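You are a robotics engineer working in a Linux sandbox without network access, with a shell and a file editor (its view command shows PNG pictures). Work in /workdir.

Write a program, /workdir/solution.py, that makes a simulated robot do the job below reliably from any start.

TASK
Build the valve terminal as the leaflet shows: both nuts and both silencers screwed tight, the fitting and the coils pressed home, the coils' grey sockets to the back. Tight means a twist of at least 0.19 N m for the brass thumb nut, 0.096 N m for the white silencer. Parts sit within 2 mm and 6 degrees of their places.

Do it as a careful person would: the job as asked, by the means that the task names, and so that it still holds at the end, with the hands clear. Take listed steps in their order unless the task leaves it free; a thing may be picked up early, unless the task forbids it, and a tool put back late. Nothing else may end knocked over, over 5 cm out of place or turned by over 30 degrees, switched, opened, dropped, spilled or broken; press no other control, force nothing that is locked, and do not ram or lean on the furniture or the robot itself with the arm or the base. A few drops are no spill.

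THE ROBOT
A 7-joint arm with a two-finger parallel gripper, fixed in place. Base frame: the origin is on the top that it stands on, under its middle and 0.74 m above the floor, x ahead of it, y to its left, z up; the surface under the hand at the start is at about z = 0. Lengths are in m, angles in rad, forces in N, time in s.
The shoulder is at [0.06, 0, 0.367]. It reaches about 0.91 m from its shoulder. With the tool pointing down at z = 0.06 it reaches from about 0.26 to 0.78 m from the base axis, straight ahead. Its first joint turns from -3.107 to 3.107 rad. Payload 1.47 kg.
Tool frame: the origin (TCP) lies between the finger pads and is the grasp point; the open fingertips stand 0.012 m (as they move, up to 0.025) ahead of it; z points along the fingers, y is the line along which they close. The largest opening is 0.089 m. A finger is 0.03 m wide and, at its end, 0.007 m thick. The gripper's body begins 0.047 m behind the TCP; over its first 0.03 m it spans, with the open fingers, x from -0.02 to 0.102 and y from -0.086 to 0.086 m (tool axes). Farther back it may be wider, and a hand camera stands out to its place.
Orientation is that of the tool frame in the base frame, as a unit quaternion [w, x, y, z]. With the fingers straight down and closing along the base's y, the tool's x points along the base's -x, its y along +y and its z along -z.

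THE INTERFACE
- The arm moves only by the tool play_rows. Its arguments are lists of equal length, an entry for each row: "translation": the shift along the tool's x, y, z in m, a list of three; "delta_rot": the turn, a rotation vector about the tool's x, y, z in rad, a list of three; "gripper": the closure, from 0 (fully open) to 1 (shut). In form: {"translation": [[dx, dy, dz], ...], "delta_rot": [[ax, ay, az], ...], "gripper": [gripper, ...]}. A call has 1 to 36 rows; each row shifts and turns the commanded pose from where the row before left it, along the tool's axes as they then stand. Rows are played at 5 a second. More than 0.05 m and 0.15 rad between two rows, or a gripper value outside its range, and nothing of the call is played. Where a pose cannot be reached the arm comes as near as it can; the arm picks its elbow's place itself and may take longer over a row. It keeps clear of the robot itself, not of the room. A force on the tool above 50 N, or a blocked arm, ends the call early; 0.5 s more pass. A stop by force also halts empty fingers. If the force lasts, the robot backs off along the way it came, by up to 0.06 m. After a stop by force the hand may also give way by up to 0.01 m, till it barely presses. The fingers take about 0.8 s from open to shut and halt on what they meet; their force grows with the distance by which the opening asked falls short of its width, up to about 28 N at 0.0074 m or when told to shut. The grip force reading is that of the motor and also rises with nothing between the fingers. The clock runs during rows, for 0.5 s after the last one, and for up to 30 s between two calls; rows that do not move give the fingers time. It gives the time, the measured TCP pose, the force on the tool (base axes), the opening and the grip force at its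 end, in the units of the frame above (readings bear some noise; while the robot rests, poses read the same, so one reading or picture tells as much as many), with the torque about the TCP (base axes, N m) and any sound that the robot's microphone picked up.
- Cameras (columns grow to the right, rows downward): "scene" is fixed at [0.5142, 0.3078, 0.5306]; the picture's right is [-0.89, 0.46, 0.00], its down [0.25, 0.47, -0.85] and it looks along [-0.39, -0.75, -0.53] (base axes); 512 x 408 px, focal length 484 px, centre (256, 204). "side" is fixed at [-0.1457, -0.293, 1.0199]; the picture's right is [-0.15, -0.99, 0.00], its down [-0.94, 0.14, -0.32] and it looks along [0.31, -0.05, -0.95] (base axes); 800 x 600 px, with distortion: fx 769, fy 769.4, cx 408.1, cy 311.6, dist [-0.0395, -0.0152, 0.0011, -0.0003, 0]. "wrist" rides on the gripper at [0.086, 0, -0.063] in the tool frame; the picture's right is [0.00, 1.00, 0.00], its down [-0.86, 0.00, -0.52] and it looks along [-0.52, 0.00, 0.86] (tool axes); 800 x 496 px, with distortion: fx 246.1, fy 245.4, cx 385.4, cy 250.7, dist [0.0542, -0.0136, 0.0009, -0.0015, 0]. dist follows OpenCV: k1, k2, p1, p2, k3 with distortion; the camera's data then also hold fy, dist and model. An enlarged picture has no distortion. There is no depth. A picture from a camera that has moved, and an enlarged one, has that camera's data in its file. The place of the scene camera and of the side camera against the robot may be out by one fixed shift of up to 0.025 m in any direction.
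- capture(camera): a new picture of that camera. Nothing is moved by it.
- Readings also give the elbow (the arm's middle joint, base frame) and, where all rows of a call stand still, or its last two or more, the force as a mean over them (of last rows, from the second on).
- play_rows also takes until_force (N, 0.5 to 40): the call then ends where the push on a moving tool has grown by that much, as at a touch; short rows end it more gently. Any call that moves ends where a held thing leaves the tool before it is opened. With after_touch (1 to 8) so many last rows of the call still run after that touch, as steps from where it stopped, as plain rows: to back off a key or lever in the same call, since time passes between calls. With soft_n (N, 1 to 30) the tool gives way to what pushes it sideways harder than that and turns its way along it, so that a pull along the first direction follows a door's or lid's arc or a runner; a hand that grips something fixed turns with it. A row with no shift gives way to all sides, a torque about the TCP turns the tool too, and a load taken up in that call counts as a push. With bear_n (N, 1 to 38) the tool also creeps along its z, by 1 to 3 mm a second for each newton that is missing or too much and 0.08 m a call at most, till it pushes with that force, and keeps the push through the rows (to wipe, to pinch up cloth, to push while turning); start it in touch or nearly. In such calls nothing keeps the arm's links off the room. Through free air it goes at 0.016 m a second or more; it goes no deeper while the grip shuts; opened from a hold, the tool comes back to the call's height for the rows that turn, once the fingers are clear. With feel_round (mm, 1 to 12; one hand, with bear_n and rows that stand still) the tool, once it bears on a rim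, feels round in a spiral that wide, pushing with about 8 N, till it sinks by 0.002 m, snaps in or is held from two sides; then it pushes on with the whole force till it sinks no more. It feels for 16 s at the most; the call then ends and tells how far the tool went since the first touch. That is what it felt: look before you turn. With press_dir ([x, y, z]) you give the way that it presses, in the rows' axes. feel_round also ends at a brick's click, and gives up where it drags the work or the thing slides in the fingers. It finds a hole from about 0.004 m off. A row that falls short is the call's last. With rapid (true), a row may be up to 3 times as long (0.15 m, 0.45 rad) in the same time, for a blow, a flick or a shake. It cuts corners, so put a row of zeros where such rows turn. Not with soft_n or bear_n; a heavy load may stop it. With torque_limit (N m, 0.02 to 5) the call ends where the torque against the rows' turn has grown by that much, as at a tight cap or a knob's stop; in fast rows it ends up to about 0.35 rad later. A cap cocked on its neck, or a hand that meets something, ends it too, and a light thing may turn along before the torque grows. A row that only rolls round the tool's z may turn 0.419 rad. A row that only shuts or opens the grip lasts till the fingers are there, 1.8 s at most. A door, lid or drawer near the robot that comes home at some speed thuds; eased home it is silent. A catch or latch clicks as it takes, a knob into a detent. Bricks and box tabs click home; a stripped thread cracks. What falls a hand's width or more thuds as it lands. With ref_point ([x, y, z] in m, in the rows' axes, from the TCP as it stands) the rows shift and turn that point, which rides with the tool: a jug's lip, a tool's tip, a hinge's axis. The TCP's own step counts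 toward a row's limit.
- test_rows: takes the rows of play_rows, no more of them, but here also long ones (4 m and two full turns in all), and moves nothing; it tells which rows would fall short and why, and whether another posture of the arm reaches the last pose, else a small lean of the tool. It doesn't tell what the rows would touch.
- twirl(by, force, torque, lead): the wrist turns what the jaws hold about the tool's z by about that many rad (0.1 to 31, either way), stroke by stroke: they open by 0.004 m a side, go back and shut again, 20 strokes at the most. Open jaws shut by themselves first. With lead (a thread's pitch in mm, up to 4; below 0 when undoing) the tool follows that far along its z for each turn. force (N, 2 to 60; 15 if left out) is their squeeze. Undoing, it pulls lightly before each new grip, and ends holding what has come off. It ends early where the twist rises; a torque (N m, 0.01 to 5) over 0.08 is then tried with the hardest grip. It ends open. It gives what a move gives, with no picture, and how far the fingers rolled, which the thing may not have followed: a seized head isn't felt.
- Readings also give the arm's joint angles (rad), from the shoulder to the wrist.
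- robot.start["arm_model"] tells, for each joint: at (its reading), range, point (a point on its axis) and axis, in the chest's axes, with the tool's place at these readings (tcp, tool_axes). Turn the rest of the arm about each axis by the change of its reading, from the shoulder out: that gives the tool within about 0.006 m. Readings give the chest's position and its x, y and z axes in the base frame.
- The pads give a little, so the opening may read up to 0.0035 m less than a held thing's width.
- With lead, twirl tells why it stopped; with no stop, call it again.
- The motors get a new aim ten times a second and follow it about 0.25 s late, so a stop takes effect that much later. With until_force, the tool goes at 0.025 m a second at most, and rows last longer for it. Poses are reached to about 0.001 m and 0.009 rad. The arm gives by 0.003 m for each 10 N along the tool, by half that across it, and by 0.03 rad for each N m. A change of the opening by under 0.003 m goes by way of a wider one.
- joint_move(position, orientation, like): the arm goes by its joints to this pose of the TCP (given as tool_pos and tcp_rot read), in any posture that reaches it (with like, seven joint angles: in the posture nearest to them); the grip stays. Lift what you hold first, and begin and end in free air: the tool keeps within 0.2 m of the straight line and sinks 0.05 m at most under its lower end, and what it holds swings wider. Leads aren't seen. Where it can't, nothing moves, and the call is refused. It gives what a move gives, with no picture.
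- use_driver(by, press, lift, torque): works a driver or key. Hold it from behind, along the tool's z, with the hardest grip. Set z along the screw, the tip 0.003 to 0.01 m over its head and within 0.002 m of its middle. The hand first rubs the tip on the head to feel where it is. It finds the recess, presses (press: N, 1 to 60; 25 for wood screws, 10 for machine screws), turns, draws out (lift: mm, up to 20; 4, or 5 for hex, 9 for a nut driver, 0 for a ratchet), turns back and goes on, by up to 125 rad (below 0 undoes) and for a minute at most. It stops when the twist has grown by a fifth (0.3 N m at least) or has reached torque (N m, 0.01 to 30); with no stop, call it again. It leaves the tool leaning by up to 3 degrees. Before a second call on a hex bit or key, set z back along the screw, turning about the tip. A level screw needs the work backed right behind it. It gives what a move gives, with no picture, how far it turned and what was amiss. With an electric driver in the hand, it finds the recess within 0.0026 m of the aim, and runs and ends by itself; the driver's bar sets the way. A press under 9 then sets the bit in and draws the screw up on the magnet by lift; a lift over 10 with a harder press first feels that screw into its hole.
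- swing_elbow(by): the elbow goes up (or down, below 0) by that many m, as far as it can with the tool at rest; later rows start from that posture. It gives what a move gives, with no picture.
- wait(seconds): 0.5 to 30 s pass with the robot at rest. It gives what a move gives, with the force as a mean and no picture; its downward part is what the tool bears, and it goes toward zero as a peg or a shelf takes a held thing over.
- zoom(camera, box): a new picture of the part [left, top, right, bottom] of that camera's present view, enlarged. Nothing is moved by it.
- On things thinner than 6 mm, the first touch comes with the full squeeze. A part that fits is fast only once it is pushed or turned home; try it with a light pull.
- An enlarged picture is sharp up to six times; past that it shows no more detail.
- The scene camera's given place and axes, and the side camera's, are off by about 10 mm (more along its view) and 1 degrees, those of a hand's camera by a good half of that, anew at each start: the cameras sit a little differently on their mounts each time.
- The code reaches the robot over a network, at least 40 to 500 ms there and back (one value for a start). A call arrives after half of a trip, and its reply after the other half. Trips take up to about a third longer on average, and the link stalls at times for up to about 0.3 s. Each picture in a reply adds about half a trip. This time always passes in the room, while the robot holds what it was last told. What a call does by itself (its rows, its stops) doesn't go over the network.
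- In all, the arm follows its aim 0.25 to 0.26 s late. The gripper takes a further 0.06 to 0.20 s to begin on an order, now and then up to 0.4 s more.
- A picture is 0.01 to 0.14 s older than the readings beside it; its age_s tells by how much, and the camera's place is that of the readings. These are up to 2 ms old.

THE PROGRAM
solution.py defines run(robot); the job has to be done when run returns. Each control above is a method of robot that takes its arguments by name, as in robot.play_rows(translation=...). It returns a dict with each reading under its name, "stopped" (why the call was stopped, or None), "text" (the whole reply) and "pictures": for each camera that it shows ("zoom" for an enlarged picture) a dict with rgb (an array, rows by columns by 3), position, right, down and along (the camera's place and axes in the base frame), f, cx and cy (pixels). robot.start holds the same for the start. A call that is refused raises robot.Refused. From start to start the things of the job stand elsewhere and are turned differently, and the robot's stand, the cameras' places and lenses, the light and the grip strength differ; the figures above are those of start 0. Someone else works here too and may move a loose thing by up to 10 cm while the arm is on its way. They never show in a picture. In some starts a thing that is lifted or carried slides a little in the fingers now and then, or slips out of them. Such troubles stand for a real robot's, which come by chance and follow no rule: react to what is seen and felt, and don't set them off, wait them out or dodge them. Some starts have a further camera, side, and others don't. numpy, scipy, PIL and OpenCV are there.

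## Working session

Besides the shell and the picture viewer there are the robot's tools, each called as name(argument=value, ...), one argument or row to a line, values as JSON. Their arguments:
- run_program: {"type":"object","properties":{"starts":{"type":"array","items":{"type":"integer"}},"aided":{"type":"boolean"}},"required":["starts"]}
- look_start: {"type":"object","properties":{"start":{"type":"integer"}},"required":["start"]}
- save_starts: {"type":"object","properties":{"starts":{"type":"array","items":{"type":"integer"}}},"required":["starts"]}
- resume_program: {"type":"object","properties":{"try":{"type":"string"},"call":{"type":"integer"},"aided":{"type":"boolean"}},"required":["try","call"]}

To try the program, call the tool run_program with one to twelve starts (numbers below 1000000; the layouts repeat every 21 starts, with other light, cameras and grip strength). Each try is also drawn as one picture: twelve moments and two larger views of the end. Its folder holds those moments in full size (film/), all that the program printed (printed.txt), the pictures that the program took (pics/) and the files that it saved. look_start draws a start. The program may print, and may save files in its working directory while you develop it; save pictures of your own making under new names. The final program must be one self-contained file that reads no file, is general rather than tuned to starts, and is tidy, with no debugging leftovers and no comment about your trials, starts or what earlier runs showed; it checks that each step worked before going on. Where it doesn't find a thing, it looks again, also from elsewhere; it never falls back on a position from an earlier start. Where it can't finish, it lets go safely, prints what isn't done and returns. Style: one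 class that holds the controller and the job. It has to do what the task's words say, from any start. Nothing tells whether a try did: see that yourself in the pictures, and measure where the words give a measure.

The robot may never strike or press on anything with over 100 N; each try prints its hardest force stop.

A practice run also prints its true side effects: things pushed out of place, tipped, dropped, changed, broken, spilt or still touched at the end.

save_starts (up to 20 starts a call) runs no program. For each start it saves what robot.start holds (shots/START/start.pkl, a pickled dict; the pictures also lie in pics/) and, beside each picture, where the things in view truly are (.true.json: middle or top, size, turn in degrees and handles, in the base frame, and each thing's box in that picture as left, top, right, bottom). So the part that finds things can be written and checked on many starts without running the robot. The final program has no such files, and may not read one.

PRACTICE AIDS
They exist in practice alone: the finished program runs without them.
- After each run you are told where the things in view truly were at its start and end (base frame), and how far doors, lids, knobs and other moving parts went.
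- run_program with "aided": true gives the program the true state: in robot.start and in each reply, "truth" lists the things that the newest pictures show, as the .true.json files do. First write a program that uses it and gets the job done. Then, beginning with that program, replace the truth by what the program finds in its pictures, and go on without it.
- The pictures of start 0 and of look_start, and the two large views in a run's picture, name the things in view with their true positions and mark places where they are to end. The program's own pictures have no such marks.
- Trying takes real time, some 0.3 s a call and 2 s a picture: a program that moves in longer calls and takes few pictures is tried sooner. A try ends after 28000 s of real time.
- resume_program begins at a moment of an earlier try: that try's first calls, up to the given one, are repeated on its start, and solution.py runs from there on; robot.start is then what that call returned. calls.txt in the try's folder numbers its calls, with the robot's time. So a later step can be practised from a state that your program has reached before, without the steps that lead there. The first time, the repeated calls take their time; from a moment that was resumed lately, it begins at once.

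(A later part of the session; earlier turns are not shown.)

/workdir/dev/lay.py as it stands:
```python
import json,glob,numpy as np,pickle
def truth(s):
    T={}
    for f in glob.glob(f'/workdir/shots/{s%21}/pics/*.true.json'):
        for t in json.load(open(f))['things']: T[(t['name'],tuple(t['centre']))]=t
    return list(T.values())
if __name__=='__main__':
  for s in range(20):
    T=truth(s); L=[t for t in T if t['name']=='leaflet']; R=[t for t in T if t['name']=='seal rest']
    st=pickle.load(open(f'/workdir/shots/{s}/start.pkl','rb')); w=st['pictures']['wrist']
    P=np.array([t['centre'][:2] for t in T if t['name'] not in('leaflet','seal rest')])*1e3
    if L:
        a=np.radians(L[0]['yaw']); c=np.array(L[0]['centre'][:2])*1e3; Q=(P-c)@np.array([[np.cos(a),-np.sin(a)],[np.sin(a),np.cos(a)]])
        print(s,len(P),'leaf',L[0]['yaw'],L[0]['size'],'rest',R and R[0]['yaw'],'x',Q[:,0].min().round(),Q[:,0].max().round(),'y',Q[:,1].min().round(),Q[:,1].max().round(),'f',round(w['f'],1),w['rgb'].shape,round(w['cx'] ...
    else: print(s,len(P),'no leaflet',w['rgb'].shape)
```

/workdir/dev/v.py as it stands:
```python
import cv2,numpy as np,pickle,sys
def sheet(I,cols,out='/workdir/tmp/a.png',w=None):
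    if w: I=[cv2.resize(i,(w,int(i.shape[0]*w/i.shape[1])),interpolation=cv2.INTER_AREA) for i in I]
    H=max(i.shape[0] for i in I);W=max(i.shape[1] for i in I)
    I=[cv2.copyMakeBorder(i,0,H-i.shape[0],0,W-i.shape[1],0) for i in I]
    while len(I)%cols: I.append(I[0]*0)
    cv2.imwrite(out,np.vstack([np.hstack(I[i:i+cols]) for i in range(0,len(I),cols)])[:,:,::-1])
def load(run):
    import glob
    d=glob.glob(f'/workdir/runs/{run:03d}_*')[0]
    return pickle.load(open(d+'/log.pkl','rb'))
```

```bash
cd /workdir; for s in 13; do echo == $s; grep -E "DROP|TROUBLE|SEAT|SHOVE|SLIP|FELT|PRESSED|TRUTH|refused|no route|stereo|VERIFY" runs/027_start$s/trace.txt | cut -c1-200 | head -120; done
```

```text
== 13
[135] VERIFY fitting [-0.   -0.   -0.01] [-0.02  0.03  0.  ] 0.868
[211] VERIFY plate [-0.01  0.01 -0.35] [-0.03  0.11  0.03] 0.926
[256] VERIFY plate [ 0.    0.01 -0.08] [-0.03 -0.13 -0.02] 0.804
[296] VERIFY plate [ 0.01 -0.   -0.19] [ 0.01 -0.15  0.03] 0.709
[332] VERIFY blue valve [ 0.01  0.02 -0.92] [ 0.05 -0.04 -0.02] 0.791
[374] VERIFY red valve [-0.01  0.02 -0.59] [ 0.04  0.01 -0.06] 0.783
[414] VERIFY yellow valve [ 0.   -0.06 -0.35] [-0.12  0.04 -0.22] 0.767
[454] VERIFY bar [-0.03  0.    1.87] [ 0.    0.26 -0.02] 0.528
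[463] PRESSED bar 0.129 [0.0, 1.4, 0.4] False
[489] DROP hover nut [ 234.58 -276.91   91.65]
[494] TROUBLE the nut slipped out of the fingers 
[498] SEAT? nut 0.608 1.155 [ 0.01 -0.09  4.39] [ 0.06  0.04 -0.  ]
[693] VERIFY nut [-0.   -0.   -0.74] [-0.03 -0.01  0.  ] 0.974
[715] DROP hover nut [ 234.59 -409.11   89.96]
[720] TROUBLE the nut slipped out of the fingers 
[722] SEAT? nut 0.316 0.434 [0.02 0.02 2.93] [-0.03 -0.01 -0.  ]
[738] stereo nut [ 235.08 -380.68   64.25] 109.628 0.57
[769] stereo nut [ 238.65 -375.6    81.7 ] 83.417 0.507
[788] TROUBLE the fingers did not shut properly on the nut 
[792] SEAT? nut 0.302 0.417 [0.07 0.04 2.98] [-0.05  0.02 -0.  ]
[806] stereo nut [ 241.97 -379.43   71.07] 160.971 0.483
[838] stereo nut [ 242.7  -395.55   87.13] 92.877 0.766
[908] stereo nut [ 124.28 -356.23   12.36] 90.582 0.715
[970] DROP way nut [ 179.08 -443.32  103.48]
[975] TROUBLE the nut slipped out of the fingers 
[976] SEAT? nut 0.257 0.353 [-0.02  0.03  3.24] [-0.04 -0.02 -0.  ]
[986] stereo nut [ 198.05 -407.87   22.59] 175.504 0.556
[1009] SHOVE nut [ 182.78 -379.77   41.2 ] [ 165.78 -409.22   41.2 ] -0.524 0.435
[1036] stereo nut [ 198.48 -407.13   22.19] 177.59 0.626
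[1059] SHOVE nut [ 182.96 -379.77   40.53] [ 165.96 -409.22   40.53] -0.524 0.435
[1085] stereo nut [ 198.42 -406.83   22.05] 178.294 0.619
[1108] SHOVE nut [ 183.01 -379.68   40.23] [ 166.01 -409.13   40.23] -0.524 0.435
[1134] stereo nut [ 198.15 -407.16   22.12] 177.934 0.568
[1156] SHOVE nut [ 182.68 -379.86   40.4 ] [ 165.68 -409.31   40.4 ] -0.524 0.435
[1182] stereo nut [ 198.41 -407.02   22.1 ] 178.033 0.627
[1205] SHOVE nut [ 182.94 -379.88   40.32] [ 165.94 -409.33   40.32] -0.524 0.435
[1231] stereo nut [ 198.16 -406.92   22.06] 178.248 0.576
[1254] SHOVE nut [ 182.85 -380.03   40.33] [ 165.85 -409.48   40.33] -0.524 0.435
[1280] stereo nut [ 198.09 -406.87   22.1 ] 178.054 0.635
[1302] SHOVE nut [ 182.7  -379.93   40.39] [ 165.7  -409.38   40.39] -0.524 0.435
[1348] TROUBLE no way was found to take the nut 
[1353] SEAT? nut 0.255 0.349 [-0.03 -0.05  4.22] [ 0.01 -0.02  0.  ]
[1361] stereo nut [ 195.33 -407.29  -10.04] 6.95 0.754
[1371] SHOVE nut [ 180.81 -379.26   26.46] [ 180.81 -413.26   26.46] 3.142 0.0
[1397] stereo nut [ 199.94 -429.78   -9.41] 7.166 0.718
[1441] stereo nut [ 124.36 -392.34   -8.96] 0.329 0.789
[1540] VERIFY nut [0.   0.   0.01] [ 0.01 -0.02  0.  ] 0.333
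[1550] PRESSED nut -0.709 [-0.3, 0.3, 1.0] False
[1551] TROUBLE the nut is not tight 
[1642] VERIFY nut [-0.    0.    0.09] [0.   0.01 0.  ] 0.319
[1653] PRESSED nut -0.013 [-0.1, 0.3, 0.6] False
[1654] TROUBLE the nut is not tight 
[1753] VERIFY nut [0.   0.   4.71] [-0.02  0.01 -0.  ] 0.343
[1763] PRESSED nut -0.43 [-0.2, 0.2, 1.6] False
[1764] TROUBLE the nut is not tight 
[1865] VERIFY nut [-0.   -0.    0.07] [-0.    0.02  0.  ] 0.357
[1875] PRESSED nut 0.108 [-0.5, 1.2, -0.2] False
[1876] TROUBLE the nut is not tight 
[1971] VERIFY nut [-0.   -0.    6.14] [-0.04 -0.   -0.  ] 0.375
[1982] PRESSED nut -1.038 [0.5, 0.2, 0.8] False
[1983] TROUBLE the nut is not tight 
[2061] VERIFY nut [ 0.    0.   -0.95] [-0.01  0.01 -0.  ] 0.369
[2071] PRESSED nut 0.126 [-0.8, 0.6, 1.2] False
[2072] TROUBLE the nut is not tight 
[2169] VERIFY nut [-0.   -0.01  6.34] [-0.04  0.01 -0.  ] 0.365
[2180] PRESSED nut -0.444 [-0.2, 0.1, 0.1] False
[2181] TROUBLE the nut is not tight 
[2275] VERIFY nut [-0.   -0.    0.05] [-0.01 -0.01 -0.  ] 0.31
[2286] PRESSED nut -0.698 [0.2, 0.8, 1.2] False
[2287] TROUBLE the nut is not tight 
[2376] VERIFY nut [-0.   -0.01  4.11] [-0.02  0.01 -0.  ] 0.283
[2387] PRESSED nut -0.744 [-0.5, -0.1, 0.6] False
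[2388] TROUBLE the nut is not tight 
[2475] VERIFY nut [-0.   -0.01  6.84] [-0.03 -0.   -0.  ] 0.309
[2485] PRESSED nut -0.104 [-1.1, 0.2, -0.6] False
[2486] TROUBLE the nut is not tight 
[2540] DROP way coil [ 288.77 -353.15  117.99]
[2545] TROUBLE the coil slipped out of the fingers 
[2550] SEAT? coil 0.334 0.418 [-0.09 -0.05 -1.96] [ 0.07  0.1  -0.62]
[2579] DROP hover coil [ 264.94 -304.29   98.76]
[2583] TROUBLE the coil slipped out of the fingers 
[2589] SEAT? coil 0.753 1.13 [-0.52 -0.11  1.23] [-0.01 -0.21 -2.97]
[2674] TROUBLE a coil was not found 
[2675] SEAT? coil 0.729 1.198 [-0.55  0.09  0.23] [-0.03 -0.2  -3.19]
[2763] TROUBLE a coil was not found 
[2765] SEAT? coil 0.782 1.136 [-0.5  -0.11  1.15] [ 0.02 -0.21 -2.88]
[2874] TROUBLE a coil was not found 
[2987] TROUBLE a coil was not found 
[2991] SEAT? coil 0.31 0.412 [-0.   -0.1  -2.42] [ 0.14  0.09 -0.03]
[3079] TROUBLE a coil was not found 
[3084] SEAT? coil 0.248 0.35 [-0.17 -0.09 -2.38] [ 0.12 -0.13 -1.13]
[3173] TROUBLE a coil was not found 
[3265] TROUBLE a coil was not found 
[3270] SEAT? coil 0.257 0.359 [-0.12 -0.07 -1.64] [ 0.09 -0.16 -0.65]
[3385] TROUBLE a coil was not found 
[3390] SEAT? coil 0.264 0.365 [-0.07 -0.06 -1.65] [ 0.08 -0.14 -0.27]
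[3478] TROUBLE a coil was not found 
```

```bash
cd /workdir; cat dev/u.py; cat tmp/t1.py; cat dev/src/30_find.py
```

```text
import os; os.environ["OMP_NUM_THREADS"]=os.environ["OPENBLAS_NUM_THREADS"]="1"; os.environ["MALLOC_TRIM_THRESHOLD_"]="1000000000"
import sys,glob,pickle,json,time
sys.path.insert(0,'/workdir/dev')
exec(''.join(open(f).read() for f in sorted(glob.glob('/workdir/dev/src/*.py'))))
from v import sheet
np.set_printoptions(precision=2, suppress=True, linewidth=200)
def rundir(run,start=None): return sorted(glob.glob(f'/workdir/runs/{run:03d}_start{"*" if start is None else start}'))
def load(run,start=None):
    d=pickle.load(open((run if isinstance(run,str) else rundir(run,start)[0])+'/log.pkl','rb'))
    for e in d['log']:
        v=e.get('view')
        if v is not None:
            v.rgb=cv2.imdecode(v.rgb,1); v.size=np.array(v.rgb.shape[1::-1]); v.fingers=body(finger_solids(round(v.gap)),v.hand)
            v.smooth=np.log(cv2.GaussianBlur(v.rgb.astype(np.float32),(0,0),1)+20)
    return d
def ortho(views,M,xs,ys,z=0):
    G=lattice(ys[::-1],xs,[z])[:,[1,0,2]]; W=moved(M,G); best=np.full(len(G),1e9); out=np.zeros((len(G),3),np.uint8)
    for v in views:
        px=project(v,W); d=norm(W[:,:2]-v.pose[:2,3],axis=1); k=inside(v,px)&(d<best)
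        out[k]=sample(v.rgb,px.reshape(len(ys),len(xs),2)).reshape(-1,3)[k]; best[k]=d[k]
    return out.reshape(len(ys),len(xs),3)
def draw(view,things,others=(),gain=1.3,col=(255,0,0)):
    im=np.clip(view.rgb*gain,0,255).astype(np.uint8); eye=view.pose[:3,3]
    for t in things:
        P,_=contour(t,eye,1.); P=P[~covered(P,eye,[t,view.fingers,*others])]
        for u in project(view,P): cv2.circle(im,tuple(np.round(np.clip(u,-9,9999)*4).astype(int)),4,col,-1,shift=2)
    return im
def picview(f,mount_error=np.eye(4)):
    j=json.load(open(f[:-4]+'.json')); rgb=cv2.imread(f)[:,:,::-1].copy(); given=ValveTerminalJob.camera_of(j)
    mount=frame((86,0,-63),turn_of(np.array([[0,1,0],[-0.8559,0,-0.5172],[-0.5172,0,0.8559]]).T))
    return Record(rgb=rgb,focal=j['f'],centre=np.array([j['cx'],j['cy']]),smooth=np.log(cv2.GaussianBlur(rgb.astype(np.float32),(0,0),1)+20),given=given,pose=given@mount_error,fingers=body(finger_solids(89),given@inv(mount)))
import lay
KIND={'green seal plate':'plate','clamp bar':'bar','black solenoid coil':'coil','brass thumb nut':'nut','white silencer':'silencer','blue supply fitting':'fitting','seal rest':'rest','fitting holder':'holder'}
def true_parts(s):
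    out=[]
    for t in lay.truth(s):
        k=KIND.get(t['name'],t['name'])
        if k in KINDS:
            P=level(t['centre'][0]*1e3,t['centre'][1]*1e3,t['foot_top_z'][0]*1e3,np.radians(t['yaw']))
            if k=='coil': P=P@frame((0,-5,0))
            if not any(o.kind==k and norm(o.pose-P)<5 for o in out): out.append(Record(kind=k,name=k,tilt=t.get('tilt'),solids=KINDS[k].solids,pose=P))
    return out

def offline(d,verbose=False):
    j=ValveTerminalJob.__new__(ValveTerminalJob); M=d['manifold']; j.manifold=body(MANIFOLD+MANIFOLD_TRIM,M); j.stand=body(STAND,np.eye(4)); j.loose=[]; j.mounted=[]; j.held=None; j.hunches=[]; j.last_seen={}
    j.chart=level(*CHART_ORIGIN)@inv(M); j.clutter=np.ones(CHART_SIZE[::-1],bool); j.N=[]
    G=lattice(np.arange(-110,110,4.),np.arange(-28,28,4.),[30])
    j.grey=np.median([np.median(hues(sample(e['view'].rgb,project(e['view'],moved(e['pose'],G))[None]))[0],0) for e in d['log'] if e['tag'][0]=='cal'],0)
    j.V=[e['view'] for e in d['log'] if e['tag'][0]=='scan' and e['view']]
    j.table=np.median(np.concatenate([hues(v.rgb[::8,::8]).reshape(-1,3) for v in j.V]),0)
    j.note=lambda *w,**k:(j.N.append(w),verbose and print(*[round(float(x),2) if isinstance(x,(float,np.floating)) else x for x in w]))
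    return j
def grade(j,s):
    T=true_parts(s); out=[]
    for p in j.loose:
        m=moved(p.pose,middle_of(p.solids)); c=[t for t in T if t.name==p.name]
        if not c: continue
        t=min(c,key=lambda t:norm(t.pose[:2,3]-m[:2])); per=KINDS[p.name].period
        e=norm((m-(t.pose[:3,3] if t.tilt else moved(t.pose,middle_of(t.solids))))[:2]); a=abs(np.degrees((yaw_of(p.pose)-yaw_of(t.pose)+per/2)%per-per/2)) if per else 0; tl=np.degrees(np.arccos(np.clip(p.pose[2,2],-1,1)))
        if e>4 or a>4 or tl>5 or t.tilt: out.append(f'{p.name} e{e:.0f} a{a:.0f} tilt{tl:.0f}/{t.tilt}')
    return out+['MISSING '+k for k in KINDS if len(j.parts(k))<KINDS[k].count]
def load(run,start=None):
    d=pickle.load(open((run if isinstance(run,str) else rundir(run,start)[0])+'/log.pkl','rb'))
    for e in d['log']:
        v=e.get('view')
        if v is not None:
            v.rgb=cv2.imdecode(v.rgb,1); v.size=np.array(v.rgb.shape[1::-1]); v.fingers=body(finger_solids(round(v.gap)),v.hand)
            v.smooth=np.log(cv2.GaussianBlur(v.rgb.astype(np.float32),(0,0),1)+20)
    return d
def rejob(d,s,e=None,verbose=True):
    """offline job in the state of log entry e"""
    class R: pass
    r=R(); r.start=pickle.load(open(f'/workdir/shots/{s%21 if s%21<20 else 0}/start.pkl','rb')); j=ValveTerminalJob(r); M=d['manifold']
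    j.manifold=body(MANIFOLD+MANIFOLD_TRIM,M); j.chart=level(*CHART_ORIGIN)@inv(M); j.grey,j.table=d['grey'],d['table']; j.N=[]
    j.clutter=np.unpackbits(d['clutter'])[:CHART_SIZE[0]*CHART_SIZE[1]].reshape(CHART_SIZE[::-1])>0
    e=e or d['log'][-1]
    j.loose,j.mounted=([Record(name=n,solids=KINDS[n].solids,pose=p) for n,p in e[k]] for k in('loose','mounted'))
    j.note=lambda *w,**k:(j.N.append(w),verbose and w[0]!='view' and print(*[round(float(x),2) if isinstance(x,(float,np.floating)) else x for x in w]))
    return j
def shown(e,crop=None,size=(440,273)):
    v=e['view']; things=[body(MANIFOLD if e.get('name','manifold')=='manifold' else KINDS[e['name']].solids,e['pose'])] if 'pose' in e else [body(KINDS[n].solids,p) for n,p in e['loose']]
    im=draw(v,things)
    if crop and 'pose' in e:
        c=project(v,moved(e['pose'],middle_of(things[0].solids))); im=cv2.getRectSubPix(im,(crop,crop*size[1]//size[0]),tuple(map(float,c)))
    im=cv2.resize(im,size,interpolation=cv2.INTER_AREA); cv2.putText(im,f"{e['clock']:.0f} {e['tag'][0]} {e.get('name','')}",(4,14),0,.5,(255,255,0),1); return im
def grid(ims,cols=3,out='/workdir/tmp/a.png'):
    ims=list(ims); ims+=[ims[0]*0]*(-len(ims)%cols); cv2.imwrite(out,np.vstack([np.hstack(ims[i:i+cols]) for i in range(0,len(ims),cols)])[:,:,::-1])
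class LazyView:
    def __init__(s,v): s.__dict__.update(vars(v)); s.jpg=s.__dict__.pop('rgb')
    def __getattr__(s,k):
        if k=='rgb': s.rgb=cv2.imdecode(s.jpg,1)
        elif k=='size': s.size=np.array(s.rgb.shape[1::-1])
        elif k=='fingers': s.fingers=body(finger_solids(round(s.gap)),s.hand)
        elif k=='smooth': s.smooth=np.log(cv2.GaussianBlur(s.rgb.astype(np.float32),(0,0),1)+20)
        else: raise AttributeError(k)
        return s.__dict__[k]
def load(run,start=None):
    d=pickle.load(open((run if isinstance(run,str) else rundir(run,start)[0])+'/log.pkl','rb'))
    for e in d['log']:
        if e.get('view') is not None: e['view']=LazyView(e['view'])
    return d
def raw(e,crop,gamma=.5):
    v=e['view']; c=project(v,moved(e['pose'],middle_of(KINDS[e['name']].solids))); im=cv2.getRectSubPix(v.rgb,(crop,crop*273//440),tuple(map(float,c)))
    im=(255*(im/255.)**gamma).astype(np.uint8); im=cv2.resize(im,(440,273),interpolation=cv2.INTER_CUBIC); cv2.putText(im,f"{e['clock']:.0f} {e['tag'][0]}",(4,14),0,.5,(255,255,0),1); return im
exec(open('/workdir/dev/u.py').read())
def stereo(run,s,name,k,after=0,at=None):
    d=load(run,s); L=d['log']; i=[i for i,e in enumerate(L) if e['tag'][0]=='stereo' and e['name']==name and e['clock']>after][k]
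    e0=[e for e in L[:i] if e['tag'][0]=='inspect'][-1]; j=rejob(d,s,e0,verbose=False); part=min([p for p in j.loose if p.name==name],key=lambda p:norm(p.pose-e0['pose']))
    j.hover_over=lambda *a:True; j.look_at=lambda p:L[i]['view']; t=time.time(); j.triangulate(part,e0['view']); t1=time.time(); g=j.plan(part,at); t2=time.time()
    for w in j.N:
        if w[0] in('rival','stereo','plan'): print(*[round(float(x),2) if isinstance(x,(float,np.floating)) else x for x in w])
    print(bool(g),round(t1-t,1),round(t2-t1,1))
    im=shown(dict(e0,pose=part.pose),crop=600)
    if not g or name=='silencer':
        st,end=next(j.shoves(part)); print(st[:3,3],end,st[2,0],time.time()-t2)
        v=e0['view']; im=draw(v,[body(finger_solids(0)[:1]+finger_solids(0)[5:6],h) for h in (st,frame(end-st[:3,3])@st)]); im=cv2.resize(im,(440,273),interpolation=cv2.INTER_AREA)
    return [im]
if __name__=='__main__':
  ims=stereo(26,13,'coil',0,2860)+stereo(26,18,'red valve',0,660)+stereo(25,17,'silencer',0)
  grid(ims,3)


# Finding things by their colours

NEUTRAL = ('grey', 'steel', 'white', 'black', 'hole')
COLOURS = NEUTRAL + ('brass', 'red', 'blue', 'green', 'teal', 'tray')
CHART_SIZE, CHART_ORIGIN = (1300, 1150), (650, 650)


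def ramp(values, zero, one):
    return np.clip((values - zero) / (one - zero), 0, 1)


def hues(rgb):
    """Red and blue against green, and the brightness, all as logarithms."""
    red, green, blue = np.moveaxis(np.log(rgb.astype(np.float32) + 5), -1, 0)
    return np.stack([red - green, blue - green, green], -1)


def paint(view, things, shape, corner=(0, 0)):
    """A picture of the bodies as the view would show them, as numbers of COLOURS counted from one."""
    labels = np.zeros(shape, np.uint8)
    for thing in things:
        eye = moved(inv(thing.pose), view.pose[:3, 3])
        for solid in sorted(thing.solids, key=lambda solid: (solid.colour == 'hole', -norm(solid.middle - eye))):
            if solid.colour != 'hole' or (eye[2] > solid.middle[2]) == (solid.middle[2] > 1):
                pixels = np.clip(project(view, moved(thing.pose, solid.corners)) - corner, -9999, 9999)
                cv2.fillConvexPoly(labels, cv2.convexHull(np.round(pixels * 16).astype(np.int32)),
                                   COLOURS.index(solid.colour) + 1, shift=4)
    return labels


def disc(radius):
    return cv2.getStructuringElement(cv2.MORPH_ELLIPSE, (2 * radius + 1, 2 * radius + 1))


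def grown(mask, by):
    return cv2.dilate(mask.astype(np.uint8), disc(by)) > 0


def large_patches(mask, area):
    _, patches, sizes, _ = cv2.connectedComponentsWithStats(np.uint8(mask))
    return (mask > 0) & (sizes[:, 4] > area)[patches]


def plan_view(view, chart, grey, table):
    """The view redrawn from straight above on the chart's millimetre grid, split into colours."""
    width, height = view.size
    corners = moved(chart, onto_plane(view, [(0, 0), (width, 0), (0, height), (width, height)], 0))[:, :2]
    eye = moved(chart, view.pose[:3, 3])
    low = np.clip(np.maximum(corners.min(0), eye[:2] - 150 - eye[2] / 2), 0, np.array(CHART_SIZE) - 8).astype(int)
    high = np.clip(np.minimum(corners.max(0), eye[:2] + 150 + eye[2] / 2), low + 8, CHART_SIZE).astype(int)
    lens = np.array([[view.focal, 0, view.centre[0], 0], [0, view.focal, view.centre[1], 0], [0, 0, 1, 0]])
    homography = (lens @ inv(chart @ view.pose) @ level(*low))[:, [0, 1, 3]]

    def redrawn(image):
        return cv2.warpPerspective(image, homography, (high - low).tolist(),
                                   flags=cv2.INTER_LINEAR | cv2.WARP_INVERSE_MAP)

    blurred = cv2.GaussianBlur(view.rgb.astype(np.float32), (0, 0), max(.7, view.focal / eye[2] / 2.5))
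    plan = Record(source=view, focal=eye[2], centre=eye[:2] - low, window=np.s_[low[1]:high[1], low[0]:high[0]],
                  pose=inv(chart) @ frame(eye) @ np.diag([1., 1, -1, 1]), size=high - low)
    plan.valid = redrawn(np.uint8(~grown(paint(view, [view.fingers], (height, width)), 5)) * 255) == 255
    seen = hues(redrawn(blurred))
    hue, toward_table = seen[..., :2] - np.float32(grey[:2]), np.float32(table - grey)[:2]
    red, blue = hue[..., 0], hue[..., 1]
    pale = ramp(np.hypot(red, blue), .34, .24)
    like_table = ramp(hue @ toward_table / (toward_table @ toward_table), .4, .8)
    bare = plan.valid & (pale * like_table > .9)
    light = seen[..., 2] - np.float32(np.median(seen[..., 2][bare]) if bare.mean() > .1 else table[2])
    dark = ramp(light, -.8, -1.15)
    plan.tints = {name: np.uint8(255 * tint) * plan.valid for name, tint in dict(
        table=pale * like_table * ramp(light, -1.25, -.95),
        grey=pale * (1 - like_table) * (1 - dark),
        steel=ramp(np.hypot(red, blue), .5, .36) * (.9 - .55 * like_table * ramp(light, -.3, -.12)),
        white=pale * (1 - like_table) * ramp(light, -.4, -.05),
        black=dark * ramp(np.hypot(red, blue), .4, .28),
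        hole=ramp(light, -.6, -1),
        brass=ramp(blue, -.2, -.45) * ramp(red, -.1, .05),
        red=ramp(red, .25, .45) * ramp(blue, -.45, -.25),
        blue=ramp(blue - red, .4, .62) * ramp(blue, .22, .36),
        green=ramp(red, -.28, -.45) * ramp(blue, -.17, -.3),
        tray=ramp(red, -.17, -.26) * ramp(blue, .36, .26)).items()}
    plan.tints['teal'] = cv2.subtract(plan.tints['tray'], plan.tints['green'])
    plan.ground = np.maximum(plan.tints['table'], plan.tints['teal'])
    return plan


def explain(plan, known, taken):
    """Counts the known bodies as ground, and keeps the colours of the taken ones from passing for another part's."""
    plan.known = grown(paint(plan, known, plan.valid.shape), 2)
    labels = paint(plan, taken, plan.valid.shape)
    plan.open = {'ground': plan.ground + np.uint8(128) * ~plan.valid}
    plan.open['ground'][plan.known] = 242
    for code, name in enumerate(COLOURS, 1):
        plan.open[name] = plan.tints[name].copy()
        plan.open[name][grown(labels, 1) if name in NEUTRAL else grown(labels == code, 3)] //= 3


def seeds(plan, colour, size):
    """Pixels where the plan view has a patch of that colour, about that many mm across, with ground around it."""
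    angles = np.arange(24) * np.pi / 12
    kept = []
    for pixel in peaks(cv2.GaussianBlur(np.float32(plan.open[colour]), (0, 0), size / 3), 107, size + 1)[:, ::-1]:
        ring = pixel + (10 + size) * np.c_[np.cos(angles), np.sin(angles)]
        if sample(plan.open['ground'], ring[None]).mean() > 128 and all(
                norm(pixel - other) > 1.2 * size for other in kept):
            kept.append(pixel)
    return kept


def obliqueness(plan, points):
    """How slantwise the plan view sees these points; infinite unless it shows them all."""
    pixels = project(plan, points)
    if not inside(plan, pixels).all() or not plan.valid[tuple(pixels[:, ::-1].astype(int).T)].all():
        return np.inf
    return norm(pixels.mean(0) - plan.centre) / plan.focal


def likeness(plan, thing, reach):
    """How well the colours fit a body that may be shifted by up to reach mm, and its best pose."""
    middle = moved(thing.pose, middle_of(thing.solids))
    pixels = project(plan, moved(thing.pose, corners_of(thing.solids)))
    corner = np.floor(pixels.min(0)).astype(int) - 7
    size = np.ceil(pixels.max(0)).astype(int) + 7 - corner
    labels = paint(plan, [thing], size[::-1], corner)
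    masks = {COLOURS[code - 1]: labels == code for code in np.unique(labels) if code}
    shares = {name: mask.sum() ** (.3 if name == 'hole' else .45) for name, mask in masks.items()}
    shares = {name: share / sum(shares.values()) for name, share in shares.items()}
    masks['ground'], shares['ground'] = grown(labels, 6) & ~grown(labels, 2), 1
    crop = np.float32(np.c_[np.eye(2), reach - corner])
    scores = np.prod([(.1 + .9 * cv2.matchTemplate(
        np.float32(cv2.warpAffine(plan.open[name], crop, (size + 2 * reach).tolist(), flags=cv2.INTER_NEAREST)),
        np.float32(mask / mask.sum() / 255), cv2.TM_CCORR)) ** shares[name] for name, mask in masks.items()], axis=0)
    _, score, _, best = cv2.minMaxLoc(scores)
    shift = onto_plane(plan, [project(plan, middle) + best - reach], middle[2])[0] - middle
    return score, frame(shift) @ thing.pose


def lying(solids, turn):
    """The pose of a body turned over like this, resting on the level with its middle above the origin."""
    pose = frame(turn=np.radians(turn)) @ frame(-middle_of(solids))
    return raised(pose, -moved(pose, corners_of(solids))[:, 2].min())


def match(plan, name, pixel, floor, tumble, reach):
    """The best score and pose of a part that lies like this with its telling patch near the pixel."""
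    solids, period = KINDS[name].solids, KINDS[name].period
    rest = raised(lying(solids, tumble), floor)
    mark = moved(rest, KINDS[name].mark[2])
    if rest[2, 2] ** 2 < .5:
        period = 2 * np.pi
    step = min(np.radians(20), 20 / np.ptp(corners_of(solids), axis=0).max())

    def best(yaws, spot, pivot, reach):
        return max((likeness(plan, body(solids, level(*spot[:2], 0, yaw) @ level(*-pivot[:2]) @ rest), reach) + (yaw,)
                    for yaw in yaws), key=lambda result: result[0])

    score, pose, yaw = best(np.arange(0, period + 1e-3, step), onto_plane(plan, [pixel], mark[2])[0], mark, reach)
    if score > .3:
        yaws = yaw + step * np.linspace(-.6, .6, 7) if period else [0]
        score, pose, yaw = best(yaws, moved(pose, middle_of(solids)), np.zeros(3), 6)
    return score, pose


def variants(part, eye, rises, tilts):
    """A part brought nearer to the eye by each of the rises, both as it is and propped up by each of the tilts."""
    middle, axes = moved(part.pose, middle_of(part.solids)), part.pose[:3, :3].T
    hinges = axes[np.argsort(np.abs(axes[:, 2]))[:2]]
    if not KINDS[part.name].period and axes[2, 2] ** 2 < .75:
        hinges = [unit(np.cross(UP, axes[2]))]
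    turns = [np.zeros(3)] + [hinge * tilt * side for hinge, tilt, side in product(hinges, tilts, (1, -1))]
    return [body(part.solids, nudged(part.pose, np.r_[unit(eye - middle) * rise, turn], middle))
            for rise, turn in product(rises, turns)]


def slid_along(thing):
    """A body and, if it is long and so may have been mistaken lengthwise, copies slid along its length."""
    size = np.ptp(corners_of(thing.solids), axis=0)
    steps = int(size[:2].max() / size[:2].min())
    return [body(thing.solids, thing.pose @ frame(np.eye(3)[size[:2].argmax()] * 4 * step))
            for step in sorted(range(1 - steps, steps), key=abs)]


def freedom_of(name, pose, height=.3):
    """How far a fit may shift and turn a part that lies on something."""
    spin, lean = .1 if KINDS[name].period else 1e-4, .003
    if pose[2, 2] ** 2 < .996:
        spin, lean, height = .15, .15, max(height, 3)
    return 4, 4, height, lean, lean, spin
```

```bash
cd /workdir; cat dev/src/10_geo.py dev/src/35_grip.py
```

```text
"""Builds the valve terminal with the wrist camera and the force sensor.

Lengths are in mm and poses are 4 x 4 matrices in the base frame. A part's own frame stands on its
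foot; the manifold's stands on the table under its middle hole, with x toward port 5 and y to the back.
"""
from functools import lru_cache
from itertools import islice, product
from types import SimpleNamespace as Record

import cv2
import numpy as np
from numpy.linalg import inv, norm
from scipy.optimize import least_squares
from scipy.spatial import cKDTree
from scipy.spatial.transform import Rotation


# Geometry

SHOULDER = np.array([60., 0])
UP = np.array([0., 0, 1])


def frame(position=(0, 0, 0), turn=(0, 0, 0)):
    pose = np.eye(4)
    pose[:3, :3] = cv2.Rodrigues(np.array(turn, float))[0]
    pose[:3, 3] = position
    return pose


def level(x, y, z=0, yaw=0):
    return frame((x, y, z), (0, 0, yaw))


def hand_frame(position, yaw, pitch=0):
    """Fingers down with the camera toward yaw; pitch swings the fingers toward the camera's side."""
    return level(*position, yaw) @ np.diag([1., -1, -1, 1]) @ frame(turn=(0, pitch, 0))


def raised(pose, by):
    return level(0, 0, by) @ pose


def nudged(pose, step, pivot):
    """The pose shifted by step[:3] and turned by step[3:] about the pivot."""
    return frame(pivot + step[:3], step[3:]) @ frame(-pivot) @ pose


def moved(pose, points):
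    return np.asarray(points, float) @ pose[:3, :3].T + pose[:3, 3]


def turn_of(pose):
    return Rotation.from_matrix(pose[:3, :3]).as_rotvec()


def yaw_of(pose):
    return np.arctan2(pose[1, 0], pose[0, 0])


def azimuth_of(point):
    return np.arctan2(point[1] - SHOULDER[1], point[0] - SHOULDER[0])


def from_shoulder(radius, azimuth):
    return SHOULDER + radius * np.array([np.cos(azimuth), np.sin(azimuth)])


def wrap(angle):
    return (angle + np.pi) % (2 * np.pi) - np.pi


def unit(vectors):
    return vectors / np.maximum(norm(vectors, axis=-1, keepdims=True), 1e-9)


def lattice(*axes):
    return np.stack(np.meshgrid(*axes, indexing='ij'), -1).reshape(-1, len(axes))


# Shapes: every thing is a list of coloured convex prisms

def prism(outline, bottom, top, colour, taper=1.0):
    outline = np.array(outline, float)
    count, middle = len(outline), outline.mean(0)
    this = np.arange(count)
    following = np.roll(this, -1)
    corners = np.r_[np.c_[outline, np.full(count, bottom)],
                    np.c_[middle + (outline - middle) * taper, np.full(count, top)]]
    sides = unit(np.cross(corners[following] - corners[this], corners[this + count] - corners[this]))
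    edges = np.r_[np.c_[this, following, this, np.full(count, count)],
                  np.c_[this + count, following + count, this, np.full(count, count + 1)],
                  np.c_[following, following + count, this, following]]
    return Record(corners=corners, middle=corners.mean(0), edges=edges, colour=colour,
                  normals=np.r_[sides, [[0, 0, -1], [0, 0, 1]]],
                  levels=np.r_[(sides * corners[:count]).sum(1), -bottom, top])


def rod(radius, bottom, top, colour, at=(0, 0), taper=1.0):
    angles = np.arange(24) * np.pi / 12
    return prism(radius * np.c_[np.cos(angles), np.sin(angles)] + at, bottom, top, colour, taper)


def block(xs, ys, zs, colour):
    (left, right), (front, back) = sorted(xs), sorted(ys)
    return prism([(right, front), (right, back), (left, back), (left, front)], *zs, colour)


def hole(radius, z, at=(0, 0)):
    return rod(radius, z - .02, z + .02, 'hole', at)


def body(solids, pose):
    return Record(solids=solids, pose=pose)


def corners_of(solids):
    return np.concatenate([solid.corners for solid in solids])


def middle_of(solids):
    corners = corners_of(solids)
    return (corners.min(0) + corners.max(0)) / 2


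def broad(solids):
    return [solid for solid in solids if np.ptp(solid.corners[:, 0]) > 9.9 and solid.colour != 'hole']


def top_of(solids):
    """The height of the highest face that is broad enough to press on."""
    return corners_of(broad(solids))[:, 2].max()


DECK = 30
STATIONS = (-38, 0, 38)
SUPPLY_PORT, EXHAUST_PORTS, STUDS = (-68, 21), ((-104, 6), (104, 6)), ((-66, -13), (66, -13))
AIR_HOLES = list(product(STATIONS, (-10, 0, 10)))
MANIFOLD = (
    [block((-120, 120), (-34, 34), (0, DECK), 'grey')]
    + [hole(2.35, DECK, at) for at in AIR_HOLES]
    + [hole(4.85, DECK, at) for at in EXHAUST_PORTS] + [hole(5.2, DECK, SUPPLY_PORT)]
    + [rod(2, DECK, 39, 'grey', at) for at in product(STATIONS, (-22, 22))]
    + [rod(radius, low, high, 'grey', at) for at in STUDS for radius, low, high in ((5.5, DECK, 63), (3, 63, 83))])
MANIFOLD_TRIM = (
    [block((side * 120, side * 140), (-34, 34), (0, 4), 'grey') for side in (-1, 1)]
    + [rod(4.5, 4, 9, 'grey', at) for at in product((-131, 131), (-20, 20))]
    + [block((x + side - 5, x + side + 5), (-48, -34), (7, 17), 'blue') for x in STATIONS for side in (-8, 8)])


def pinch(axis, width, point, bite):
    """A way to hold a part: the closing axis, the width, the point between the pads and how far the tips pass it."""
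    return Record(axis=axis, width=width, point=np.array(point, float), bite=bite)


def kind(count, solids, mark, period, pinches=(), tumbles=(), heights=(0, 0, 0), push=8, torque=0, snaps=False):
    """A sort of part.

    mark is a telling patch (colour, size, place, leeway), period the turn after which the part looks the same (0 for
    round ones) and tumbles the other ways it can lie. The heights are those of its foot where it meets its seat, where
    it has surely gone in under the force push, and where it ends: dropped on, snapped in or screwed down with torque.
    """
    entry, entered, seated = heights
    return Record(count=count, solids=solids, mark=mark, period=np.radians(period), pinches=pinches, tumbles=tumbles,
                  entry=entry, entered=entered, seated=seated, push=push, torque=torque, snaps=snaps)


UPRIGHT, ON_HEAD = (0, 0, 0), (0, 180, 0)
ON_SIDE, ON_OTHER_SIDE, ON_FRONT, ON_BACK = (0, 90, 0), (0, -90, 0), (90, 0, 0), (-90, 0, 0)


def valve(cap):
    solids = [block((-11.5, 11.5), (-28.8, 28.8), (0, 10), 'grey'),
              block((-11.5, 11.5), (-18, 28.8), (10, 30), 'grey'), block((-11.4, 11.4), (-28.7, -18), (10, 29.7), cap),
              rod(4.3, 30, 55, 'brass', (0, 16)), rod(4.3, 55, 58.2, 'brass', (0, 16), taper=.7)]
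    return kind(1, solids, (cap, 11, (0, -23, 22), 9), 360,
                [pinch(1, 58, (0, 0, 19), 6), pinch(0, 23, (0, 0, 22), 6), pinch(2, 30, (0, -9, 15), 4)],
                (ON_SIDE, ON_OTHER_SIDE, ON_FRONT, ON_BACK), heights=(39, 35.8, 33))


KINDS = {
    'holder': kind(1, [block((-75, 75), (-22, 22), (0, 14), 'teal')], ('teal', 34, (0, 0, 14), 60), 180),
    'rest': kind(1, [block((-78, 78), (-32, 32), (0, 6), 'tray')]
                 + [block((-76, 76), (y - 3, y + 3), (6, 16), 'steel') for y in (-12, 12)],
                 ('tray', 46, (0, 0, 10), 55), 180),
    'plate': kind(3, [block((-11.5, 11.5), (-29, 29), (0, 3), 'green')]
                  + [hole(2.5 if abs(y) > 10 else 2.8, 3, (0, y)) for y in (-22, -10, 0, 10, 22)],
                  ('green', 22, (0, 0, 3), 20), 180,
                  [pinch(axis, width, (0, 0, 1.5), bite) for axis, width in ((1, 58), (0, 23)) for bite in (2.5, .8)],
                  heights=(39, 35.8, DECK)),
    'blue valve': valve('blue'),
    'red valve': valve('red'),
    'yellow valve': valve('brass'),
    'nut': kind(2, [rod(6.8, 0, 9.7, 'brass'), rod(12.15, 9.7, 21.7, 'brass'), hole(3.25, 21.7), hole(3.25, 0)],
                ('brass', 18, (0, 0, 16), 8), 0, [pinch(1, 24.7, (0, 0, 15.5), 5), pinch(2, 21.3, (0, 0, 10.7), 5)],
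                (ON_SIDE, ON_HEAD), heights=(83, 81, 75), push=5, torque=.225),
    'fitting': kind(1, [rod(4.4, 0, 8.6, 'steel'), rod(7.1, 8.6, 25.4, 'steel'), rod(7, 25.4, 28.6, 'blue'),
                        hole(3.8, 28.6)], ('blue', 9, (0, 0, 27), 7), 0,
                    [pinch(1, 15, (0, 0, 18), 5), pinch(2, 28.5, (0, 0, 14.3), 4)], (ON_SIDE,),
                    heights=(DECK, 26.5, 21), push=13, snaps=True),
    'coil': kind(3, [block((-11, 11), (-11.4, 11.4), (0, 26.4), 'black'), hole(5, 26.4), hole(5, 0),
                     block((-8, 8), (11.4, 21.8), (5.4, 21.1), 'grey')], ('black', 20, (0, 0, 16), 10), 360,
                 [pinch(0, 22.6, (0, 0, 19), 5), pinch(1, 33.6, (0, 5.1, 17), 4), pinch(2, 26.3, (0, 0, 13.2), 4)],
                 (ON_SIDE, ON_FRONT, ON_BACK), heights=(91, 84, 63), snaps=True),
    'silencer': kind(2, [rod(4.65, 0, 7.8, 'black'), rod(9.5, 7.8, 21.5, 'black'), rod(9.1, 21.5, 39.3, 'white'),
                         rod(9.1, 39.3, 43.4, 'white', taper=.83)],
                     ('white', 15, (0, 0, 36), 10), 0,
                     [pinch(1, 19.7, (0, 0, 16), 4), pinch(2, 43.2, (0, 0, 21.6), 5)], (ON_SIDE,),
                     heights=(DECK, 26.8, 23.3), push=5, torque=.14),
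    'bar': kind(1, [block((-78, 78), (-8, 8), (0, 12), 'grey'), hole(3.6, 12, (-66, 0)), hole(3.6, 12, (66, 0))],
                ('grey', 14, (0, 0, 9), 70), 180,
                [pinch(1, 16, (x, 0, 7), 4) for x in (0, -19, 19, -45, 45)] + [pinch(2, 12, (0, 0, 6), 1)],
                (ON_FRONT,), heights=(83, 77, 63)),
}
FURNITURE = ('holder', 'rest')
PARTS = [name for name in KINDS if name not in FURNITURE]
LEAFLET = ([('fitting', SUPPLY_PORT)] + [('silencer', at) for at in EXHAUST_PORTS] + [('plate', (x, 0)) for x in STATIONS]
           + [(f'{colour} valve', (x, 0)) for colour, x in zip(('blue', 'red', 'yellow'), STATIONS)]
           + [('bar', (0, -13))] + [('nut', at) for at in STUDS] + [('coil', (x, 16)) for x in STATIONS])

STAND = [block((-140, 140), (-127, 228), (70, 100), 'black'), rod(100, 0, 70, 'black'),
         rod(66, 100, 450, 'white', (60, 0)), rod(25, 100, 900, 'black', (-100, 190))]
PALM = [block((-28, 28), (-51, 51), (-100, -46), 'black'), block((-37, 37), (-53, 51), (-175, -100), 'black'),
        block((-57, -28), (-17, 17), (-120, -79), 'black'), block((35, 80), (-12, 12), (-130, -92), 'black'),
        block((73, 102), (-15, 15), (-99, -63), 'black')]


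def tip_ahead(gap):
    """How far the fingertips stand ahead of the TCP at this opening."""
    return float(np.interp(gap, (0, 12.6, 22, 40, 62, 88.6), (24.4, 25.2, 25.3, 24.1, 20.7, 12.3)))


@lru_cache(maxsize=None)
def finger_solids(gap):
    """Pad, rib, knuckle and the two links of both fingers, in the tool frame."""
    pieces = ((16.3, 0, 7.5, -42, 0), (9, 7, 13.5, -50, -12), (15, 0, 19, -62, -39),
              (8, 19, 34, -75, -47), (8, 34, 51, -100, -57))
    tip = tip_ahead(gap)
    return [block((-half, half), (side * (gap / 2 + inner), side * min(gap / 2 + outer, 88)),
                  (tip + rear, tip + front), 'black')
            for side in (-1, 1) for half, inner, outer, rear, front in pieces]


def skin(solids, spacing):
    """Points all over the boxes around these solids."""
    points = []
    for solid in solids:
        low, high = solid.corners.min(0), solid.corners.max(0)
        grid = lattice(*(np.linspace(a, b, int(np.ceil((b - a) / spacing)) + 1) for a, b in zip(low, high)))
        points.append(grid[((grid == low) | (grid == high)).any(1)])
    return np.concatenate(points)


PALM_POINTS = skin(PALM, 10)


@lru_cache(maxsize=None)
def finger_points(gap):
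    return skin(finger_solids(gap), 4)


def covered(points, eye, bodies):
    """Which points the bodies hide from the eye."""
    hidden = np.zeros(len(points), bool)
    sight = unit(points.mean(0) - eye)
    spread = norm(np.cross(points - eye, sight), axis=1).max()
    for thing in bodies:
        into = inv(thing.pose)
        near, far, line = moved(into, points), moved(into, eye), into[:3, :3] @ sight
        for solid in thing.solids:
            aside = solid.middle - far - line * (line @ (solid.middle - far))
            if solid.colour == 'hole' or norm(aside) > spread + norm(solid.corners[0] - solid.middle):
                continue
            start = near @ solid.normals.T - solid.levels + .15
            slope = (far - near) @ solid.normals.T + 1e-9
            crossing = -start / slope
            hidden |= np.where(slope < 0, crossing, 0).max(1) < np.where(slope > 0, crossing, 1).min(1)
    return hidden


def contour(thing, eye, spacing):
    """Points and tangents along the outlines and the top rims that a body shows to the eye."""
    local = moved(inv(thing.pose), eye)
    starts, spans = [], []
    for solid in thing.solids:
        facing, edges = solid.normals @ local > solid.levels, solid.edges
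        shown = (facing[edges[:, 2]] != facing[edges[:, 3]]) | (facing[-1] & (edges[:, 3] == len(facing) - 1))
        if solid.colour == 'hole':
            shown = edges[:, 3] == len(facing) - 1
        starts.append(solid.corners[edges[shown, 0]])
        spans.append(solid.corners[edges[shown, 1]] - starts[-1])
    starts, spans = np.concatenate(starts), np.concatenate(spans)
    counts = np.ceil(norm(spans, axis=1) / spacing).astype(int)
    edge = np.repeat(np.arange(len(counts)), counts)
    share = np.concatenate([(np.arange(count) + .5) / count for count in counts])
    return moved(thing.pose, starts[edge] + spans[edge] * share[:, None]), unit(spans[edge]) @ thing.pose[:3, :3].T


def engulfs(outer, inner, margin):
    """Whether a body's middle lies in the bulk of another, or within the margin of it."""
    point = moved(inv(outer.pose) @ inner.pose, middle_of(broad(inner.solids)))
    return any((solid.normals @ point < solid.levels + (6 if solid.colour == 'blue' else margin)).all()
               for solid in broad(outer.solids))


# Ways to take hold

END_TO_END = 3   # counts as that many quarter turns from upright
PITCHES = np.radians((0, 8, -8, 16, -16, 25, -25, 33, -33, 45, 57))
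LEEWAYS = ((0, 7, 3), (1.5, 4.5, 2), (4, 2.5, 1))   # cost, room between pad and part, room around the fingers


def grasps(part):
    """Every pose of the hand that has the part between its pads, with a cost that favours plain ones."""
    kind, up = KINDS[part.name], part.pose[:3, 2]
    for rank, hold in enumerate(kind.pinches):
        if hold.bite < .9 and 5 < part.pose[2, 3] < DECK - 5 and up[2] > .998:
            continue
        across = part.pose[:3, hold.axis] if kind.period or hold.axis == 2 else unit(np.cross(up, UP))
        if abs(across[2]) > .72:
            continue
        if not kind.period and abs(up[2]) > .97:
            bearings = [(yaw, 0) for yaw in np.arange(24) * np.pi / 12]
        else:
            slope = np.arcsin(across[2]) * (abs(across[2]) > .12)
            bearings = [(np.arctan2(across[1], across[0]) + side * np.pi / 2, -side * slope) for side in (-1, 1)]
        point = moved(part.pose, hold.point)
        leans = list(product(PITCHES, [0], (0, 6, -6, 11, -11), [0]))
        if hold.axis == 2:
            leans = product(PITCHES[:7], [0], (0, 6, -6, 11, -11), (0, 2.5))
        elif up[2] < .7:
            leans += product(np.radians((57, -33)), [0], (0, 2, -2, 4, -4, 6, -6), (1.5, 3, 5, 6.5))
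        elif kind.period and hold.width < 25 and hold.bite > 3:
            leans += product(PITCHES[:5], (-.24, .24), [0], [2.4])
        for (yaw, slope), (pitch, roll, side, short) in product(bearings, leans):
            hand = (hand_frame(point, yaw) @ frame(turn=(slope, 0, 0)) @ frame(turn=(0, pitch, 0))
                    @ frame(turn=(roll, 0, 0)) @ frame((-side, 0, hold.bite - short - tip_ahead(hold.width))))
            cost = (rank * .7 + (abs(pitch) + abs(slope)) * 5 + abs(roll) * 21 + (abs(side) + short) * .4
                    + abs(wrap(yaw - azimuth_of(point))) * .4)
            yield cost, Record(hand=hand, hold=hold, side=side, roll=roll)


def gripped(part, hand, hold):
    """The part's pose in the tool frame once the pads have centred it and squared it up."""
    pose = inv(hand) @ part.pose
    pivot, pads = moved(pose, hold.point), np.array([0., 1, 0])
    faced = KINDS[part.name].period or hold.axis == 2
    across = pose[:3, hold.axis] if faced else unit(pads - pose[:3, 2] * pose[1, 2])
    return nudged(pose, np.r_[0, -pivot[1], 0, np.cross(across * np.sign(across[1]), pads)], pivot)


def rested(solids, grip, quarters):
    """The hand's pose that rests a held part on the level above the origin, that many quarter turns from upright.

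    A part that is held end to end can only be laid down, or tipped over if it stands on edge.
    """
    pitch = np.arctan2(grip[0, 2], -grip[2, 2])
    pitch -= quarters * np.sign(pitch) * np.pi / 2
    if quarters == END_TO_END:
        pitch = wrap(4 * np.arctan2(grip[0, 0], -grip[2, 0])) / 4
    hand = hand_frame((0, 0, 0), 0, pitch)
    if quarters == END_TO_END and np.ptp(corners_of(solids), axis=0).argmin() == 2 and top_of(solids) < 15:
        hand = hand @ frame(turn=(.9, 0, 0))
    corners = moved(hand @ grip, corners_of(solids))
    return frame((*-corners.mean(0)[:2], -corners[:, 2].min())) @ hand


def sag(hand, gap):
    """How far the hand reaches below the table's top."""
    return -moved(hand, np.r_[finger_points(gap), PALM_POINTS + (0, 0, 3)])[:, 2].min()
```

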